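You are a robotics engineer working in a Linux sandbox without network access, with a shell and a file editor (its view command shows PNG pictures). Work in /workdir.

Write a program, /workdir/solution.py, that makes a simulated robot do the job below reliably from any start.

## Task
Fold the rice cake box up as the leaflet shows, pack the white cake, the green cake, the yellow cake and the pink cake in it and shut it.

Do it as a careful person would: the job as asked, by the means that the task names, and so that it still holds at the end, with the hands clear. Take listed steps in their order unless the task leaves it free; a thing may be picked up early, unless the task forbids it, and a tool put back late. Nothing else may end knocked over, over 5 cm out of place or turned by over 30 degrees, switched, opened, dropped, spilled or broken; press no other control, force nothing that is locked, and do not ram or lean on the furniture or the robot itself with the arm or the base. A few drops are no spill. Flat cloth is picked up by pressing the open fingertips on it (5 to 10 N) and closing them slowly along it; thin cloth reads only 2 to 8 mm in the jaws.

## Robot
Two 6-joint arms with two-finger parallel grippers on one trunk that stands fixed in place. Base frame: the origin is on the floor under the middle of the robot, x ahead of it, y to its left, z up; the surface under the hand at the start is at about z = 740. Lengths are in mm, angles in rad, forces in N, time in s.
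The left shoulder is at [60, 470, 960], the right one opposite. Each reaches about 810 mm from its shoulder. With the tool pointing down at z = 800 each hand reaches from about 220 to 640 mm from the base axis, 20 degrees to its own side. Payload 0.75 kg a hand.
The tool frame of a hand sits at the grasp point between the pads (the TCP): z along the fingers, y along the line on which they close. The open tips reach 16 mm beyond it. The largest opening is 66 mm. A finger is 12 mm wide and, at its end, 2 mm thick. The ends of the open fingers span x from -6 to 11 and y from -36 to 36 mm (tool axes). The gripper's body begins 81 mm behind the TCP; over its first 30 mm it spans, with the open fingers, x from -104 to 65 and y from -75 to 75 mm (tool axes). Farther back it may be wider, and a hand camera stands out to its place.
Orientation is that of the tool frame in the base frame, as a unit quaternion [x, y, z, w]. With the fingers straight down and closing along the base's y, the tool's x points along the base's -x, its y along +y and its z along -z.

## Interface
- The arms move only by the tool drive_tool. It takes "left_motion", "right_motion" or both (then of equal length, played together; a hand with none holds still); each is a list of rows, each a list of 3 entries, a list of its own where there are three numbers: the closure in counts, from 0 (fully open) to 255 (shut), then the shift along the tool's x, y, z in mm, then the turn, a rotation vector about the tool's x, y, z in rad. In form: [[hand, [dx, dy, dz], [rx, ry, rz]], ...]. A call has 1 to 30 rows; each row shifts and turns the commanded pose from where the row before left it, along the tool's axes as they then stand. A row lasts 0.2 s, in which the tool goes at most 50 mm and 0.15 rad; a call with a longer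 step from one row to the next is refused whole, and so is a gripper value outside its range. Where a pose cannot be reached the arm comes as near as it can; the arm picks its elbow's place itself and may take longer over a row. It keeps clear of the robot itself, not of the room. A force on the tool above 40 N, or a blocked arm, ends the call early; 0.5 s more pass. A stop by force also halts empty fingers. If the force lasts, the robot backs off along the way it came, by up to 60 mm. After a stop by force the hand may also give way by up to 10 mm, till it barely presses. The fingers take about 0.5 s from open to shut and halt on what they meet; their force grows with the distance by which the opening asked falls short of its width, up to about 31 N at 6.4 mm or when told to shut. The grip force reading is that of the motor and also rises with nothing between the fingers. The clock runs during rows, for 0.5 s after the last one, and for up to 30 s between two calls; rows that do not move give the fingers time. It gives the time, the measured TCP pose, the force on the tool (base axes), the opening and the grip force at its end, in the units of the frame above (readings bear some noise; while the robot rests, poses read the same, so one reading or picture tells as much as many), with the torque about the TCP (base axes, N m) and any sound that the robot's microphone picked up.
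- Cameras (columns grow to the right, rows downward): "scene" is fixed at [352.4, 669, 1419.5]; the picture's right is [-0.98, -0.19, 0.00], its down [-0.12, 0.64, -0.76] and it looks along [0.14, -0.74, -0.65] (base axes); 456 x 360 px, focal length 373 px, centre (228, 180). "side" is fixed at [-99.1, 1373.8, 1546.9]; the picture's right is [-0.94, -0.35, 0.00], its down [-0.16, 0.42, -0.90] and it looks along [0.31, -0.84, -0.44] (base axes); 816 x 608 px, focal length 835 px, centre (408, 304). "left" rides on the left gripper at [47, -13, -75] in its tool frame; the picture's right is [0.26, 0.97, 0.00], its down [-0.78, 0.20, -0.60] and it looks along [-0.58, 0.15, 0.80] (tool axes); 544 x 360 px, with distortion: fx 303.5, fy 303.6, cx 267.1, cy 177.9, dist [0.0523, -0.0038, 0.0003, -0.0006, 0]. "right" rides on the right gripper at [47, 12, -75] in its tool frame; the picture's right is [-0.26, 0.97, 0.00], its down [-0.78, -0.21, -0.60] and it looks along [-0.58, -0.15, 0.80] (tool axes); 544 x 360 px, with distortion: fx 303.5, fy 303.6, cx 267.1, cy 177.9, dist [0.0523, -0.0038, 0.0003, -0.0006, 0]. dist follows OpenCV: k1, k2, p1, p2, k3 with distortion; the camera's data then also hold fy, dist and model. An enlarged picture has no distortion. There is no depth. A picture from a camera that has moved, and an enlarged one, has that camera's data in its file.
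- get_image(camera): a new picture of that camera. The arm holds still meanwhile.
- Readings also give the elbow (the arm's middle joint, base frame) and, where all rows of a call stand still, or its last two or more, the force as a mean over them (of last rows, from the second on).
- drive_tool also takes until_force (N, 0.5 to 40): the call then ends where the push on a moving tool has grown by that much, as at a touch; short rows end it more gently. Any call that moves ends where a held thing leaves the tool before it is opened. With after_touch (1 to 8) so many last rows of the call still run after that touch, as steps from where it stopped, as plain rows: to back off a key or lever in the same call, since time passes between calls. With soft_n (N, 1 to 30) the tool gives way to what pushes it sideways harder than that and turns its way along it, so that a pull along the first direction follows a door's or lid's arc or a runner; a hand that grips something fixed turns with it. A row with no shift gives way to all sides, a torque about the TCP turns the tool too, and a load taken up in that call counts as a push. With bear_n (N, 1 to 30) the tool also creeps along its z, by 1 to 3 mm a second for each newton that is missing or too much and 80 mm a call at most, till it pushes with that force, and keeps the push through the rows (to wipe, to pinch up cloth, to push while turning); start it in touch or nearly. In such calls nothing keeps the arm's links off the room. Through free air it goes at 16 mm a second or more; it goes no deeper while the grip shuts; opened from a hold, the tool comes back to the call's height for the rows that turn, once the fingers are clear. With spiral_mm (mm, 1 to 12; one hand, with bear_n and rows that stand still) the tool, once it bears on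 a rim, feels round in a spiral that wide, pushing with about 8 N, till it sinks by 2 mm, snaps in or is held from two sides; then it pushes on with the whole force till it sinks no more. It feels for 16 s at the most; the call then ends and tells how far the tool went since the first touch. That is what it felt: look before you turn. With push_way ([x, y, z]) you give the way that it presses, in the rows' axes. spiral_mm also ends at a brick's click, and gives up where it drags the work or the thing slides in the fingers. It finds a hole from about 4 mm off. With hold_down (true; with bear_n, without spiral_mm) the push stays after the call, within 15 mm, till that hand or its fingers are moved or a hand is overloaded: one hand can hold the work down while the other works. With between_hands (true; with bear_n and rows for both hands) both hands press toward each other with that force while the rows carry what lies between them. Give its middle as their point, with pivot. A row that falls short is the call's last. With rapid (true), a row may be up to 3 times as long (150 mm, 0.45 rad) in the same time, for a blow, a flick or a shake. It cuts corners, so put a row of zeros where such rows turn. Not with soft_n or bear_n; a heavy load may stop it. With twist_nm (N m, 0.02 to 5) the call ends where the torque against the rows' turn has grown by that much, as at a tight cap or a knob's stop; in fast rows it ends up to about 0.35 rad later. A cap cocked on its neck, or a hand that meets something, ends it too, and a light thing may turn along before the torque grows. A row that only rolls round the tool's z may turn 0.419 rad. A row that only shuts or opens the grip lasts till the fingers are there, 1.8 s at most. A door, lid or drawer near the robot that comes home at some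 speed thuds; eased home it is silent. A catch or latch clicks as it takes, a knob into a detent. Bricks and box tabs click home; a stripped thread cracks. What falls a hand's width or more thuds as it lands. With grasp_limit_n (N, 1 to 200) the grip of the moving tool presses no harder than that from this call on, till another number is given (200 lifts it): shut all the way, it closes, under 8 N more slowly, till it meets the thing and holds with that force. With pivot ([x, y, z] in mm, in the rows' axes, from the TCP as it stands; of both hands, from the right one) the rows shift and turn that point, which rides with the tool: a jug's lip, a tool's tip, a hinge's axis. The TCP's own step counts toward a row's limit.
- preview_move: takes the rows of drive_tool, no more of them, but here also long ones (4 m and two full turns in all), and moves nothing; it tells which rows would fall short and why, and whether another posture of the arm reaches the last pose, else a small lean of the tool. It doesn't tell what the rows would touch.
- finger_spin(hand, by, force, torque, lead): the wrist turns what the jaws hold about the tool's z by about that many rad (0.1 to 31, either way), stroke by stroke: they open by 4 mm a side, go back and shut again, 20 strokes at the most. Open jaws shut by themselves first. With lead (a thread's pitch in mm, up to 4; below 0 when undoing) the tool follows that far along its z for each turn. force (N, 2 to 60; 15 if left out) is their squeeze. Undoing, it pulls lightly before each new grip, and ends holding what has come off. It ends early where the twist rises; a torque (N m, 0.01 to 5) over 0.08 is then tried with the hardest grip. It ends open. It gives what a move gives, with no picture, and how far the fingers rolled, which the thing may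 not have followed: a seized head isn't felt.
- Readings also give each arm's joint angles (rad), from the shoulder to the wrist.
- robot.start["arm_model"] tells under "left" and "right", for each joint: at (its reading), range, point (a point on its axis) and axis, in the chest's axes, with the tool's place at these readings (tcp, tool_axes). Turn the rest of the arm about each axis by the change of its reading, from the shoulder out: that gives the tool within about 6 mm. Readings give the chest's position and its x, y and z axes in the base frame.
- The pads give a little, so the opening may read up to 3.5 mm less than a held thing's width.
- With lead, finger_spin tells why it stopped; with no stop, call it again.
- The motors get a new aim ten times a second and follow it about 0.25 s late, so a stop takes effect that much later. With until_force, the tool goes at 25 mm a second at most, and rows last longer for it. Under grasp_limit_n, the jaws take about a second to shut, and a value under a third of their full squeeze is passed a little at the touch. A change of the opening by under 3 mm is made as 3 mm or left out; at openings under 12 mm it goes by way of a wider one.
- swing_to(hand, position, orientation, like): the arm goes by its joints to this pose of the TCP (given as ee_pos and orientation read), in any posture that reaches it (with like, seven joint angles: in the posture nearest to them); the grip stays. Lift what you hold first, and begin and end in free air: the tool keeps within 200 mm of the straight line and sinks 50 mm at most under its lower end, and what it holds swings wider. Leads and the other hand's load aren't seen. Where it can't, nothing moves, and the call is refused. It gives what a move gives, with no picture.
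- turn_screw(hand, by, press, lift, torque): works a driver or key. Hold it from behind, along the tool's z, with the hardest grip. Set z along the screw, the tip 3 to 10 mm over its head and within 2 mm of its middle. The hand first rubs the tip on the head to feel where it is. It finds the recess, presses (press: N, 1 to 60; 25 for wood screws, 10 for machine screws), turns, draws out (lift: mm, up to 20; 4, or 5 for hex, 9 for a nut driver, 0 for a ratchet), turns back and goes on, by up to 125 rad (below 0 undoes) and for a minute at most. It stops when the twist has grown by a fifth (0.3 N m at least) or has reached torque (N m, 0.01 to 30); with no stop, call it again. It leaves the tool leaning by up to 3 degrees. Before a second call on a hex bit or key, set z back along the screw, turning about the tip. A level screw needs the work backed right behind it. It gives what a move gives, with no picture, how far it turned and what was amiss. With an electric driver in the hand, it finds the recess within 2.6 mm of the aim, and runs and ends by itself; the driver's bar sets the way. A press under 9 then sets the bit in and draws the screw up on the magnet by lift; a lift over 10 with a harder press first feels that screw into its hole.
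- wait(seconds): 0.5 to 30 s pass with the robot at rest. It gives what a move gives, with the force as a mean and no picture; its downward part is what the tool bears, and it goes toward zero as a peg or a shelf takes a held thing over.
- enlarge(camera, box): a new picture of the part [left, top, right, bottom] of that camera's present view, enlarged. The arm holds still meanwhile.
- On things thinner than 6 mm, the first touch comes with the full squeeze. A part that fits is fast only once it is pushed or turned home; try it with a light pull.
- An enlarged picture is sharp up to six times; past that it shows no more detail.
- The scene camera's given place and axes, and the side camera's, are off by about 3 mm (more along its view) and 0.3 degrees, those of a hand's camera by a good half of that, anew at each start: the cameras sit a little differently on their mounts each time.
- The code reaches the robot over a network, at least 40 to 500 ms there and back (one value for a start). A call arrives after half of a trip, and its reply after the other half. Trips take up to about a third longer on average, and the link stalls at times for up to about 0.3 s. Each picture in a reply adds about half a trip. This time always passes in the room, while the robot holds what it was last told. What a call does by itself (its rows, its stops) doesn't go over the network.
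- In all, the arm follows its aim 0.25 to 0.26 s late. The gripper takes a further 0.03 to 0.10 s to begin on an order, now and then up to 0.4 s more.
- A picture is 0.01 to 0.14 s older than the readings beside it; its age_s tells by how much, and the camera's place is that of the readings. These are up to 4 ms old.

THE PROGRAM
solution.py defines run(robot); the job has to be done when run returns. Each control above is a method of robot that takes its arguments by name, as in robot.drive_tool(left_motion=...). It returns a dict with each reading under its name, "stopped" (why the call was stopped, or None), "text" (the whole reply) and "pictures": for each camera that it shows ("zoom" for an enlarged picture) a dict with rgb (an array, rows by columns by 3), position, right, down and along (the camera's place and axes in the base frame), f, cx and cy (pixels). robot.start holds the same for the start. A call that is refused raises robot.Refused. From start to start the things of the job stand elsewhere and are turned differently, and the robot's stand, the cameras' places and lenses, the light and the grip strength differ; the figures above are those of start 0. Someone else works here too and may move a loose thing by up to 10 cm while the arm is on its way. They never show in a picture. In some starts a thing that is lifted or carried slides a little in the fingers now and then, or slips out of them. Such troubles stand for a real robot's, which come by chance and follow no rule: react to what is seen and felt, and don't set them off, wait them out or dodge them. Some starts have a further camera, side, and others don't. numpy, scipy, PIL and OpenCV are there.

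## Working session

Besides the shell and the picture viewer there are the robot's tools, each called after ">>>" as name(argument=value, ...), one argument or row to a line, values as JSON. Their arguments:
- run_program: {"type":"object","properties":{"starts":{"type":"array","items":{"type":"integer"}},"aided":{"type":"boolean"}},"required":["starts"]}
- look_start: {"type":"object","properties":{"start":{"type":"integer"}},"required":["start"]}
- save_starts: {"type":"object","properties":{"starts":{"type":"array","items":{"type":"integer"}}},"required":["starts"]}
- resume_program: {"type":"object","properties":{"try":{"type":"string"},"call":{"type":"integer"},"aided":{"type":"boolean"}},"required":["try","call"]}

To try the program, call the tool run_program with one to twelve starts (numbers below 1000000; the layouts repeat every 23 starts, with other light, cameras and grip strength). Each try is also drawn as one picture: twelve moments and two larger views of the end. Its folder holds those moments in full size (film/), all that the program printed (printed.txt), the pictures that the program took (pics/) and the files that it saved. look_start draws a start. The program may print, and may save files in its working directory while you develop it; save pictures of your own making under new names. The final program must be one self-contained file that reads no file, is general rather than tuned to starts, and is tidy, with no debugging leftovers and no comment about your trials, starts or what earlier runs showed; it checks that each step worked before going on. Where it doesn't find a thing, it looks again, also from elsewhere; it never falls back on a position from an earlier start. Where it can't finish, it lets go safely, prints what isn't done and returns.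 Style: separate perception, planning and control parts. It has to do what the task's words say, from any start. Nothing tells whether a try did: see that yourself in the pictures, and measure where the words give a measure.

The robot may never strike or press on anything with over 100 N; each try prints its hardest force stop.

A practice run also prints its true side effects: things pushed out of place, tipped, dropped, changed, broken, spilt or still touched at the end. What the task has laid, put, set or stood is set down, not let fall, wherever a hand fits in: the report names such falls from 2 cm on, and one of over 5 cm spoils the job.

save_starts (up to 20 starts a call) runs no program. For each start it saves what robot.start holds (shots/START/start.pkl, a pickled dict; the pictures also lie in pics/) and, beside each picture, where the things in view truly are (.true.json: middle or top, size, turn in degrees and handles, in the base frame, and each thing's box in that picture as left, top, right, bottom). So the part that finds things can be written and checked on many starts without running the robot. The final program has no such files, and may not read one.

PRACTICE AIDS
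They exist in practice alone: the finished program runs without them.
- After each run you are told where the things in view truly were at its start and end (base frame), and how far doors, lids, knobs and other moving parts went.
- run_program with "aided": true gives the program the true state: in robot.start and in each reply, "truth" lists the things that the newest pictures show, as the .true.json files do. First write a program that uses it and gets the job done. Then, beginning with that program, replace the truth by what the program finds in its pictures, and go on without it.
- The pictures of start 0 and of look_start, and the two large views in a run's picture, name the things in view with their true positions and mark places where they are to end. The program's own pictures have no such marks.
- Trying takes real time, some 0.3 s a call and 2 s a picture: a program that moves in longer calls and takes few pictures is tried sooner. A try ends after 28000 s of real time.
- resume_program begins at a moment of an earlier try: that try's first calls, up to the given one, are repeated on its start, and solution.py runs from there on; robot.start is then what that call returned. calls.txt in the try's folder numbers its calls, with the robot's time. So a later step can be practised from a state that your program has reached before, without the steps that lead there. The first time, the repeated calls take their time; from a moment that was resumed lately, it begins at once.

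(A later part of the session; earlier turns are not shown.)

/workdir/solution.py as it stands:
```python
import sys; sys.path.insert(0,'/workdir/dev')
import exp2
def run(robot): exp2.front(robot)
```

View /tmp/m.png

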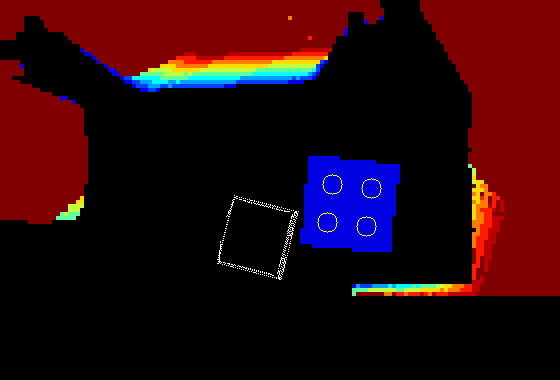

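```bash
cd /workdir; ls; wc -l src/*.py; cat stub.sh; cat e.sh; cat dev/build.sh; cat dev/harness.py
```

```text
dev
e.sh
ex.sh
pics
runs
shots
solution.py
src
src_ctx10
src_ctx11
src_ctx9
start0
stub.sh
t
   324 src/p1_model.py
   489 src/p2_perception.py
   604 src/p3_planning.py
   280 src/p4_control.py
   559 src/p5_job.py
  2256 total
#!/bin/bash
# usage: stub.sh "until=5, stage='...'"
cd /workdir; dev/build.sh
cat > solution.py <<EOT
import sys; sys.path.insert(0,'/workdir/dev')
import harness
def run(robot): harness.run(robot, $1)
EOT
#!/bin/bash
# edits from stdin
cd /workdir/dev; (echo "from ed import *"; cat) | PYTHONPATH=. python3 - && ./build.sh && python3 -m py_compile program.py && echo edited
#!/bin/bash
cd /workdir; cat src/p[1-9]_*.py > dev/program.py
"""wraps the program with logs, overlays and stage pickles"""
import os
for k in('OMP_NUM_THREADS','OPENBLAS_NUM_THREADS'): os.environ[k]='1'
import sys,pickle,glob,time,traceback,types
sys.path.insert(0,'/workdir/dev')
import numpy as np, cv2
cv2.setNumThreads(1)
import program as P
from program import *
LOG=None;S=types.SimpleNamespace(job=None,truth={},fresh=set())
def fmt(x):
    if isinstance(x,np.ndarray): return '['+' '.join(f'{v:.1f}' if abs(v)<30 else f'{v:.0f}' for v in x.ravel())+']'
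    if isinstance(x,(float,np.floating)): return f'{x:.1f}'
    return str(x)
def log(*a):
    global LOG
    LOG=LOG or open('log.txt','a');print(getattr(S.job.link,'count',0) if S.job else 0,*map(fmt,a),file=LOG,flush=True)
SHORT={'front':'F','top':'T','inner':'I','back':'B','lid':'L','flap':'Fl','left side':'sL','right side':'sR','left front ear':'feL','right front ear':'feR','left back ear':'beL','right back ear':'beR','left wing':'wL','right wing':'wR'}
TRUTH={'front':'front wall','top':'wall top','inner':'inner wall','back':'back wall','flap':'lid flap','left wing':'left lid wing','right wing':'right lid wing'}
def true_angles(): return {n:S.truth['rice cake box '+TRUTH.get(n,n)]['now'] for n in HINGES if 'rice cake box '+TRUTH.get(n,n) in S.truth}
def wrapm(cls,name):
    def deco(f):
        old=getattr(cls,name);setattr(cls,name,lambda *a,**k:f(old,*a,**k))
    return deco
@wrapm(Link,'call')
def _(old,s,name,**k):
    r=old(s,name,**k);s.count=getattr(s,'count',0)+1
    t=r.get('truth')
    if name in('drive_tool','swing_to'): S.fresh=set()
    elif t:
        for x in (t['things'] if isinstance(t,dict) else t): S.truth[x['name']]=x;S.fresh.add(x['name'])
    if r.get('stopped'): log('STOP',r['stopped'][:150],[np.round(r[h+'_wrist_force']).tolist() for h in HANDS])
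    for line in r['text'].split('\n'):
        if 'heard' in line or 'short' in line or 'reach' in line: log('  >>',line[:200])
    if name=='swing_to': log('swing',k['hand'],np.degrees(k['like']).round(),np.degrees(s.joints(k['hand'])).round())
    return r
@wrapm(Picture,'__init__')
def _(old,s,name,data,q=None):
    old(s,name,data,q);s.rgb=data['rgb'];s.n=getattr(S.job.link,'count',0) if S.job else 0
def overlay(pic,frames,tag=''):
    im=np.ascontiguousarray(pic.rgb[...,::-1]).copy();e=silhouette(pic.eye,frames)
    for p,t in zip(pic.project(e.point),e.on_table):
        if pic.covers(p,0): cv2.circle(im,(int(p[0]*16),int(p[1]*16)),12,(0,0,255) if t else (255,0,0),-1,cv2.LINE_AA,4)
    cv2.imwrite(f'v{pic.n:04d}_{pic.name}{tag}.jpg',im)
@wrapm(Tracker,'fit')
def _(old,s,*a,**k):
    f=old(s,*a,**k);S.fits.append(f'{f.agree:.0f}/{f.seen:.0f}');return f
S.fits=[]
def state_text(tr):
    ta=true_angles();a=tr.angles;b=S.truth.get('rice cake box');p=place_of(tr.box);s=fmt(p)
    if b and 'rice cake box' in S.fresh:
        d=p-vec(*b['centre'][:2],b['yaw']+90);d[2]=(d[2]+180)%360-180;s+=' err'+fmt(d.round())+(f" tilt{b['tilt']}" if b['tilt'] else '')
    for n in HINGES:
        t=ta.get(n) if 'rice cake box '+TRUTH.get(n,n) in S.fresh else None
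        if abs(a[n])>1.5 or abs(t or 0)>1.5:
            old=S.shown.get(n)
            if old is None or abs(old-a[n])>2.5 or (t is not None and abs(t-a[n])>3):
                s+=f' {SHORT[n]}={a[n]:.0f}'+('' if t is None else f'({t:.0f})');S.shown[n]=a[n]
    return s
S.shown={}
@wrapm(Eyes,'track')
def _(old,s,pictures,guesses=({},)):
    S.fits=[];ok=old(s,pictures,guesses)
    for p in pictures: overlay(p,s.tracker.frames,'' if ok else '_X')
    log('look' if ok else 'LOST',''.join(p.name[:1] if p.name in HANDS else p.name[:2].upper() for p in pictures),','.join(S.fits),state_text(s.tracker));return ok
@wrapm(Eyes,'find_cake')
def _(old,s,name,pictures,centre,reach,floor_at):
    c=old(s,name,pictures,centre,reach,floor_at);t=S.truth.get(name+' cake')
    log('cake',name,len(pictures),reach,'none' if c is None else f'{c.x:.0f} {c.y:.0f} y{c.yaw:.0f} f{c.floor-740:.0f} s{c.score:.2f}',
        '' if not t else f"true {t['centre']} {t['yaw']} t{t['tilt']}" if c is None else f"err {c.x-t['centre'][0]:.0f} {c.y-t['centre'][1]:.0f} {c.floor+15-t['centre'][2]:.0f} y{(c.yaw-t['yaw']+45)%90-45:.0f} t{t['tilt']}");return c
@wrapm(Planner,'route')
def _(old,s,*agenda):
    t=time.process_time();r=old(s,*agenda);log('route',r[0],'->',r[-1],len(r),f'{time.process_time()-t:.0f}s');return r
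@wrapm(Workplace,'reach_for')
def _(old,s,plan,names):
    log('reach',type(plan.way).__name__,f'm={plan.margin:.0f}',' '.join(f'{h[0]}{p.flip:+d}{p.bend:+d}' for h,p in plan.postures.items()));ok=old(s,plan,names)
    if not ok: log('NOT AS PLANNED')
    return ok
def fingers(h):
    T=inverse(h.frame)@h.tool;return f'A/B {fmt(apply(T,[0,-h.flip*h.gap/2,16]))} {fmt(apply(T,[0,h.flip*h.gap/2,16]))} gap {h.gap} F {fmt(h.frame[:3,:3].T@h.force)} q {np.degrees(h.link.joints(h.name)).round().astype(int).tolist()}'
@wrapm(Stroke,'seat')
def _(old,s):
    old(s);s.trace=[];log('seated',f'{s.way.angle:.0f} d={s.way.depth:.0f} lift={s.way.lift:.0f}'+' HOOK'*bool(s.way.hooked),fingers(s.hand))
@wrapm(Stroke,'push')
def _(old,s,*a,**k):
    old(s,*a,**k);s.trace.append(f'{s.lean:.0f}:{s.hand.gap:.0f}/{s.hand.squeeze:.0f}/{s.hand.force[2]:.0f}')
@wrapm(Stroke,'follow')
def _(old,s,*a,**k):
    old(s,*a,**k);s.trace.append(f'{s.lean:.0f}={s.hand.gap:.0f}/{s.hand.squeeze:.0f}/{s.hand.force[2]:.0f}')
for _n in('pry','fold'):
    @wrapm(Stroke,_n)
    def _(old,s,*a,_n=_n):
        r=old(s,*a);log(_n,f'{r:.0f}',' '.join(s.trace));return r
@wrapm(Hand,'grip')
def _(old,s,gap,*a,**k):
    old(s,gap,*a,**k)
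    if gap==0: log('gripped',s.name[0],fingers(s),s.squeeze)
def room_picture(job):
    h=job.room.heights;im=cv2.applyColorMap(np.clip(h*1.2,0,255).astype('u1'),cv2.COLORMAP_JET);im[h==0]=0
    im=cv2.resize(im,None,fx=4,fy=4,interpolation=cv2.INTER_NEAREST)
    for p in edge_points(job.tracker.frames): cv2.circle(im,(int((p[1]+705)*.4),int((p[0]+5)*.4)),0,(255,255,255),-1)
    for c in job.cakes.values(): cv2.circle(im,(int((c.y+705)*.4),int((c.x+5)*.4)),10,(0,255,255),1)
    cv2.imwrite('room.png',im[::-1,::-1])
def save(job,number):
    robot,reading,agenda=job.link.robot,job.link.reading,job.agenda;job.link.robot=None;job.agenda=[];job.link.reading={k:v for k,v in reading.items() if k!='pictures'}
    keep=job.room.cells,job.room.distance,job.eyes.fixed;job.room.cells=job.room.distance=None
    job.eyes.fixed={n:Picture.__new__(Picture) for n in keep[2]}
    for n,p in keep[2].items(): job.eyes.fixed[n].__dict__={k:v for k,v in p.__dict__.items() if k not in('rgb','colour')}
    pickle.dump((job,number),open(f"stage{number:02d}_c{getattr(job.link,'count',0)}_t{S.time:.1f}.pkl",'wb'))
    job.link.robot,job.link.reading,job.agenda=robot,reading,agenda;job.room.cells,job.room.distance,job.eyes.fixed=keep
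def load(path,robot=None):
    job,number=pickle.load(open(path,'rb'));job.link.robot=robot;job.room.cells=Room().cells
    job.__dict__.setdefault("packed",{});job.room.measure(job.loose_cakes());S.job=job;return job,number
def run(robot,until=99,stage=None,at=None):
    if stage:
        job,first=load(glob.glob('/workdir/runs/'+stage)[0],robot);first=at or first
    else: job,first=Job(robot),0
    S.job=job;steps=job.steps();t0=time.process_time()
    for number,(what,step,_) in list(enumerate(steps))[first:until]:
        S.time=job.link.reading['time_s'];log('=====',number,what,f't={S.time:.0f} cpu={time.process_time()-t0:.0f}')
        if number: save(job,number)
        job.agenda=[task for _,_,task in steps[number:] if task]
        try: step()
        except (Failure,Stopped,robot.Refused) as trouble:
            log('GIVEN UP',trouble);job.free_hands();print('GIVEN UP at',number,trouble);return
        except Exception:
            log(traceback.format_exc());print('CRASH at',number,traceback.format_exc().splitlines()[-1]);return
        if number==0: room_picture(job)
    S.time=job.link.reading['time_s'];save(job,number+1);log('END',f't={S.time:.0f} cpu={time.process_time()-t0:.0f}');print('END')
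```

```bash
cd /workdir; cat src/p1_model.py
```

```text
"""Folds the rice cake box, packs the four cakes into it and shuts the lid.

Lengths are in mm, forces in N and angles in degrees, except joint angles, which are in rad.
The box frame has u towards the lid, v to the left of that and z up from the table.

Parts: models of the box and the arms, perception, planning, control, and the job itself.
"""
import itertools
import re
from collections import namedtuple
from contextlib import suppress
from functools import partial

import cv2
import numpy as np
from scipy import ndimage
from scipy.spatial import cKDTree
from scipy.spatial.transform import Rotation

TABLE = 740.0
HANDS = ("left", "right")
CAKES = ("white", "green", "yellow", "pink")
CAKE_SIZE = (49.0, 49.0, 30.0)
BOARD_THICKNESS = 12.0


class Failure(Exception):
    """A step that cannot be done."""


# ======================================================================================
# Geometry
# ======================================================================================

U, V, UP = np.eye(3)


def vec(*x):
    return np.array(x, float)


def unit(v):
    return v / (np.linalg.norm(v, axis=-1, keepdims=True) + 1e-12)


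def dot(a, b):
    return np.sum(a * b, axis=-1)


def sind(a):
    return np.sin(np.radians(a))


def cosd(a):
    return np.cos(np.radians(a))


def rotation(rotvec):
    return cv2.Rodrigues(np.asarray(rotvec, float))[0]


def rotvec_of(R):
    return Rotation.from_matrix(R).as_rotvec()


def turn(axis, degrees):
    return rotation(axis * np.radians(degrees))


def axes(z, y):
    """The rotation with this z axis and a y axis as near to y as may be."""
    z = unit(z)
    y = unit(y - z * (y @ z))
    return np.column_stack([np.cross(y, z), y, z])


def frame(R, origin):
    T = np.eye(4)
    T[:3, :3], T[:3, 3] = R, origin
    return T


def inverse(T):
    return frame(T[:3, :3].T, -T[:3, :3].T @ T[:3, 3])


def apply(T, points):
    return np.asarray(points, float) @ T[:3, :3].T + T[:3, 3]


def apply_each(frames, points):
    return np.einsum("nij,nj->ni", frames[:, :3, :3], points) + frames[:, :3, 3]


def about(R, centre):
    return frame(R, centre - R @ centre)


def nudge(x):
    """The motion given by a shift and a rotation vector."""
    return frame(rotation(x[3:]), x[:3])


def twists(R, centre):
    """Twists of unit shifts along, and unit turns about, the axes R through centre."""
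    return np.block([[R.T, np.zeros((3, 3))], [np.cross(centre, R.T), R.T]])


def on_table(x, y, heading):
    """The frame, or an array of frames, of a thing that lies on the table."""
    T = np.zeros(np.shape(x) + (4, 4))
    T[..., 0, 0] = T[..., 1, 1] = cosd(heading)
    T[..., 1, 0], T[..., 0, 1] = sind(heading), -sind(heading)
    T[..., 0, 3], T[..., 1, 3], T[..., 2, 3] = x, y, TABLE
    T[..., 2, 2] = T[..., 3, 3] = 1
    return T


def place_of(T):
    """x, y and heading of a frame."""
    return vec(T[0, 3], T[1, 3], np.degrees(np.arctan2(T[1, 0], T[0, 0])))


# ======================================================================================
# Model of the box: rigid panels on hinges
# ======================================================================================

CARD = 3.0
Panel = namedtuple("Panel", "parent pivot axis outline creases")
Edges = namedtuple("Edges", "panel parent point along outward")
Silhouette = namedtuple("Silhouette", "panel local point along across on_table")


def box_panels():
    panels = {}

    def add(name, parent, pivot, axis, outline, creases):
        panels[name] = Panel(parent, vec(*pivot, CARD / 2), vec(*axis, 0), np.array(outline, float), creases)

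    def both_ways(half):
        return half + [(u, -v) for u, v in reversed(half)]

    add("base", None, (0, 0), (1, 0), both_ways([(-81.8, 86.5), (81.5, 86.5)]), (0, 1, 2, 3))
    add("front", "base", (-81.8, 0), (0, 1), both_ways([(-130.8, 88), (-81.8, 88)]), (1, 3))
    add("top", "front", (-130.8, 0), (0, 1), both_ways([(-137.9, 84.5), (-130.8, 84.5)]), (1, 3))
    add("inner", "top", (-137.9, 0), (0, 1), both_ways(
        [(-184.5, 29.5), (-187.5, 31.5), (-187.5, 64), (-184.5, 66), (-184.5, 81.5), (-137.9, 84.5)]), (5,))
    add("back", "base", (81.5, 0), (0, -1), both_ways([(81.5, 87), (130.7, 87)]), (1, 3))
    add("lid", "back", (130.7, 0), (0, -1), both_ways([(130.7, 82.4), (283.5, 82.4)]), (0, 1, 2, 3))
    add("flap", "lid", (283.5, 0), (0, -1), both_ways([(283.5, 77.2), (324.3, 66)]), (3,))
    side = [(-78.2, 86.5), (-78.2, 135.8), (78.2, 135.8), (78.2, 86.5)]
    front_ear = [(-78.2, 89.7), (-138.2, 89.7), (-138.2, 123.8), (-118, 134), (-78.2, 134)]
    back_ear = [(78.2, 89.7), (134.5, 89.7), (134.5, 124), (114.7, 134), (78.2, 134)]
    wing = [(137.3, 82), (139, 90), (144, 98.5), (153, 106.5), (166, 115), (182, 123.6), (260.5, 123.6), (276.5, 82)]
    for sign, word in ((1, "left"), (-1, "right")):
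        mirror, wall = vec(1, sign), word + " side"
        add(wall, "base", (0, sign * 86.5), (sign, 0), side * mirror, (0, 2, 3))
        add(word + " front ear", wall, (-78.2, 0), (0, 1), front_ear * mirror, (4,))
        add(word + " back ear", wall, (78.2, 0), (0, -1), back_ear * mirror, (4,))
        add(word + " wing", "lid", (0, sign * 82), (sign, 0), wing * mirror, (7,))
    return panels


PANELS = box_panels()
NAMES = list(PANELS)
HINGES = NAMES[1:]


def edge_samples(spacing=5.0):
    """Points along the cut edges (parent -1) and along each panel's own crease."""
    rows = []
    for index, panel in enumerate(PANELS.values()):
        starts, ends = panel.outline, np.roll(panel.outline, -1, axis=0)
        winding = np.sign(np.sum(starts[:, 0] * ends[:, 1] - starts[:, 1] * ends[:, 0]))
        for i, (a, b) in enumerate(zip(starts, ends)):
            length, along = np.linalg.norm(b - a), vec(*unit(b - a), 0)
            off_hinge = np.linalg.norm(np.cross(vec(*(a + b) / 2, CARD / 2) - panel.pivot, panel.axis))
            crease = i in panel.creases
            if length < 6 or (crease and (panel.parent is None or off_hinge > 0.1)):
                continue
            count = max(1, int(length / spacing))
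            for j in range(count):
                point = vec(*a, CARD / 2) + along * (1.5 + (length - 3) * (j + 0.5) / count)
                parent = NAMES.index(panel.parent) if crease else -1
                rows.append((index, parent, point, along, winding * np.cross(along, UP)))
    return Edges(*map(np.array, zip(*rows)))


def hangs_on(name, hinge):
    return name == hinge or (name != "base" and hangs_on(PANELS[name].parent, hinge))


EDGES = edge_samples()
MOVED_BY = np.array([[hangs_on(name, hinge) for hinge in HINGES] for name in NAMES], float)


def panel_frames(base, angles):
    """The frame of every panel, in the order of NAMES."""
    frames = {"base": base}
    for name in HINGES:
        panel = PANELS[name]
        frames[name] = frames[panel.parent] @ about(turn(panel.axis, angles.get(name, 0.0)), panel.pivot)
    return np.array(list(frames.values()))


def edge_points(frames):
    return apply_each(frames[EDGES.panel], EDGES.point)


def in_polygon(polygon, points):
    a, b = polygon, np.roll(polygon, -1, axis=0)
    x, y = points[:, :1], points[:, 1:2]
    rise = np.where(np.abs(b[:, 1] - a[:, 1]) < 1e-9, 1e-9, b[:, 1] - a[:, 1])
    crossings = ((a[:, 1] > y) != (b[:, 1] > y)) & (x < a[:, 0] + (y - a[:, 1]) * (b[:, 0] - a[:, 0]) / rise)
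    return crossings.sum(axis=1) % 2 == 1


def face_points(frames, spacing=10):
    """Points all over the box: along its edges and on a grid across its panels."""
    grid = np.mgrid[-190:330:spacing, -135:136:spacing, 3:4].reshape(3, -1).T
    faces = [apply(T, grid[in_polygon(panel.outline, grid)]) for T, panel in zip(frames, PANELS.values())]
    return np.vstack([edge_points(frames), *faces])


def first_hit(frames, eye, points, own):
    """Where each ray from the eye first meets a panel other than its own; 1 is at the point."""
    nearest = np.full(len(points), np.inf)
    for index, panel in enumerate(PANELS.values()):
        to_panel = inverse(frames[index])
        start = apply(to_panel, eye)
        rays = apply(to_panel, points) - start
        t = (CARD / 2 - start[2]) / np.where(np.abs(rays[:, 2]) < 1e-9, 1e-9, rays[:, 2])
        hit = (t > 0) & (own != index) & in_polygon(panel.outline, start[:2] + t[:, None] * rays[:, :2])
        nearest[hit] = np.minimum(nearest[hit], t[hit])
    return nearest


def silhouette(eye, frames):
    """The edge samples that stand out against the table or against a panel well behind them."""
    R = frames[EDGES.panel, :3, :3]
    point = edge_points(frames)
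    along, outward = (np.einsum("nij,nj->ni", R, d) for d in (EDGES.along, EDGES.outward))
    distance = np.linalg.norm(eye - point, axis=1)
    across = unit(np.cross(along, eye - point))
    across *= np.sign(dot(across, outward))[:, None]
    into_parent = np.einsum("nij,nj->ni", frames[EDGES.parent, :3, :3], EDGES.outward)
    cut = EDGES.parent < 0
    folded_away = (dot(into_parent, across) < -0.15) & (dot(outward, across) > 0.15)
    corner = R[:, :, 2] * np.sign(dot(R[:, :, 2], across))[:, None]
    shift = CARD / 2 * np.where(cut[:, None], corner, across)
    point = point + shift
    inside, beside, beyond = (first_hit(frames, eye, point + across * d, EDGES.panel) for d in (-1, 2.5, 6))
    keep = (cut | folded_away) & ((inside - 1) * distance > -5) & ((beside - 1) * distance > 8)
    local = EDGES.point + np.einsum("nji,nj->ni", R, shift)
    free = np.isinf(beside) & np.isinf(beyond)
    return Silhouette(*(a[keep] for a in (EDGES.panel, local, point, along, across, free)))


# ======================================================================================
# Model of the arms
# ======================================================================================

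JOINTS = [0, 1, 3, 4, 5, 6]
TIP = vec(0, 0, 16)
OPEN = 66.0
STAND_LOW, STAND_HIGH = vec(-400, -600, 793), vec(180, 600, 833)
HAND_BALLS = np.array([
    (0, 38, -8, 12), (0, -38, -8, 12), (3, 44, -50, 22), (3, -44, -50, 22), (3, 57, -97, 21), (3, -57, -97, 21),
    (3, 22, -97, 24), (3, -22, -97, 24), (45, 0, -76, 22), (-78, 0, -122, 30), (-6, 0, -145, 34), (0, 0, -200, 36),
], float)


def wrap(angle):
    return (angle + np.pi) % (2 * np.pi) - np.pi


class Arm:
    """Kinematics of one arm: a waist, two links and a spherical wrist."""

    def __init__(self, model, chest):
        self.limits = np.array(model["range"])[JOINTS]
        self.points = np.array(model["point"])[JOINTS] + chest
        self.axes = unit(np.array(model["axis"])[JOINTS])
        self.tool = frame(Rotation.from_matrix(np.array(model["tool_axes"]).T).as_matrix(), model["tcp"] + chest)
        self.tool, self.points, self.axes = self.chain(-np.array(model["at"])[JOINTS])
        self.shoulder, self.sense = self.points[1], np.sign(self.axes[0, 2])
        upper = self.points[2] - self.shoulder
        self.upper, self.crank = np.linalg.norm(upper), np.arctan2(upper[0], upper[2])
        self.fore = np.linalg.norm(self.points[4] - self.points[2])
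        self.hand = np.linalg.norm(self.tool[:3, 3] - self.points[4])

    def chain(self, q):
        """The tool frame, and a point on and the direction of every joint axis."""
        T, points, directions = np.eye(4), [], []
        for point, axis, angle in zip(self.points, self.axes, q):
            points.append(apply(T, point))
            directions.append(T[:3, :3] @ axis)
            T = T @ about(rotation(axis * angle), point)
        return T @ self.tool, np.array(points), np.array(directions)

    def forward(self, q):
        return self.chain(q)[0]

    def solve(self, tcp, R, bend):
        """Joint angles for any array of poses, with the wrist bent one way (+1) or the other (-1).

        Also gives the reach to spare and the middle of the forearm.
        """
        wrist = tcp - R[..., 2] * self.hand - self.shoulder
        distance = np.linalg.norm(wrist, axis=-1)
        waist = np.arctan2(wrist[..., 1], wrist[..., 0])
        line = np.arccos(wrist[..., 2] / distance)
        excess = self.upper ** 2 - self.fore ** 2
        upper = line - np.arccos(np.clip((distance ** 2 + excess) / (2 * self.upper * distance), -1, 1))
        fore = line + np.arccos(np.clip((distance ** 2 - excess) / (2 * self.fore * distance), -1, 1))
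        y = np.stack([-np.sin(waist), np.cos(waist), np.zeros_like(waist)], axis=-1)
        z = np.stack([np.cos(waist) * np.sin(fore), np.sin(waist) * np.sin(fore), np.cos(fore)], axis=-1)
        M = np.stack([np.cross(y, z), y, z], axis=-2) @ R
        roll = np.arctan2(bend * M[..., 1, 2], bend * M[..., 0, 2])
        pitch = bend * np.arccos(np.clip(M[..., 2, 2], -1, 1))
        twist = np.arctan2(bend * M[..., 2, 1], -bend * M[..., 2, 0])
        lift = upper - self.crank
        q = np.stack([self.sense * waist, lift, fore - lift, self.sense * roll, pitch, self.sense * twist], axis=-1)
        return q, self.upper + self.fore - distance, self.shoulder + wrist - z * self.fore / 3
```

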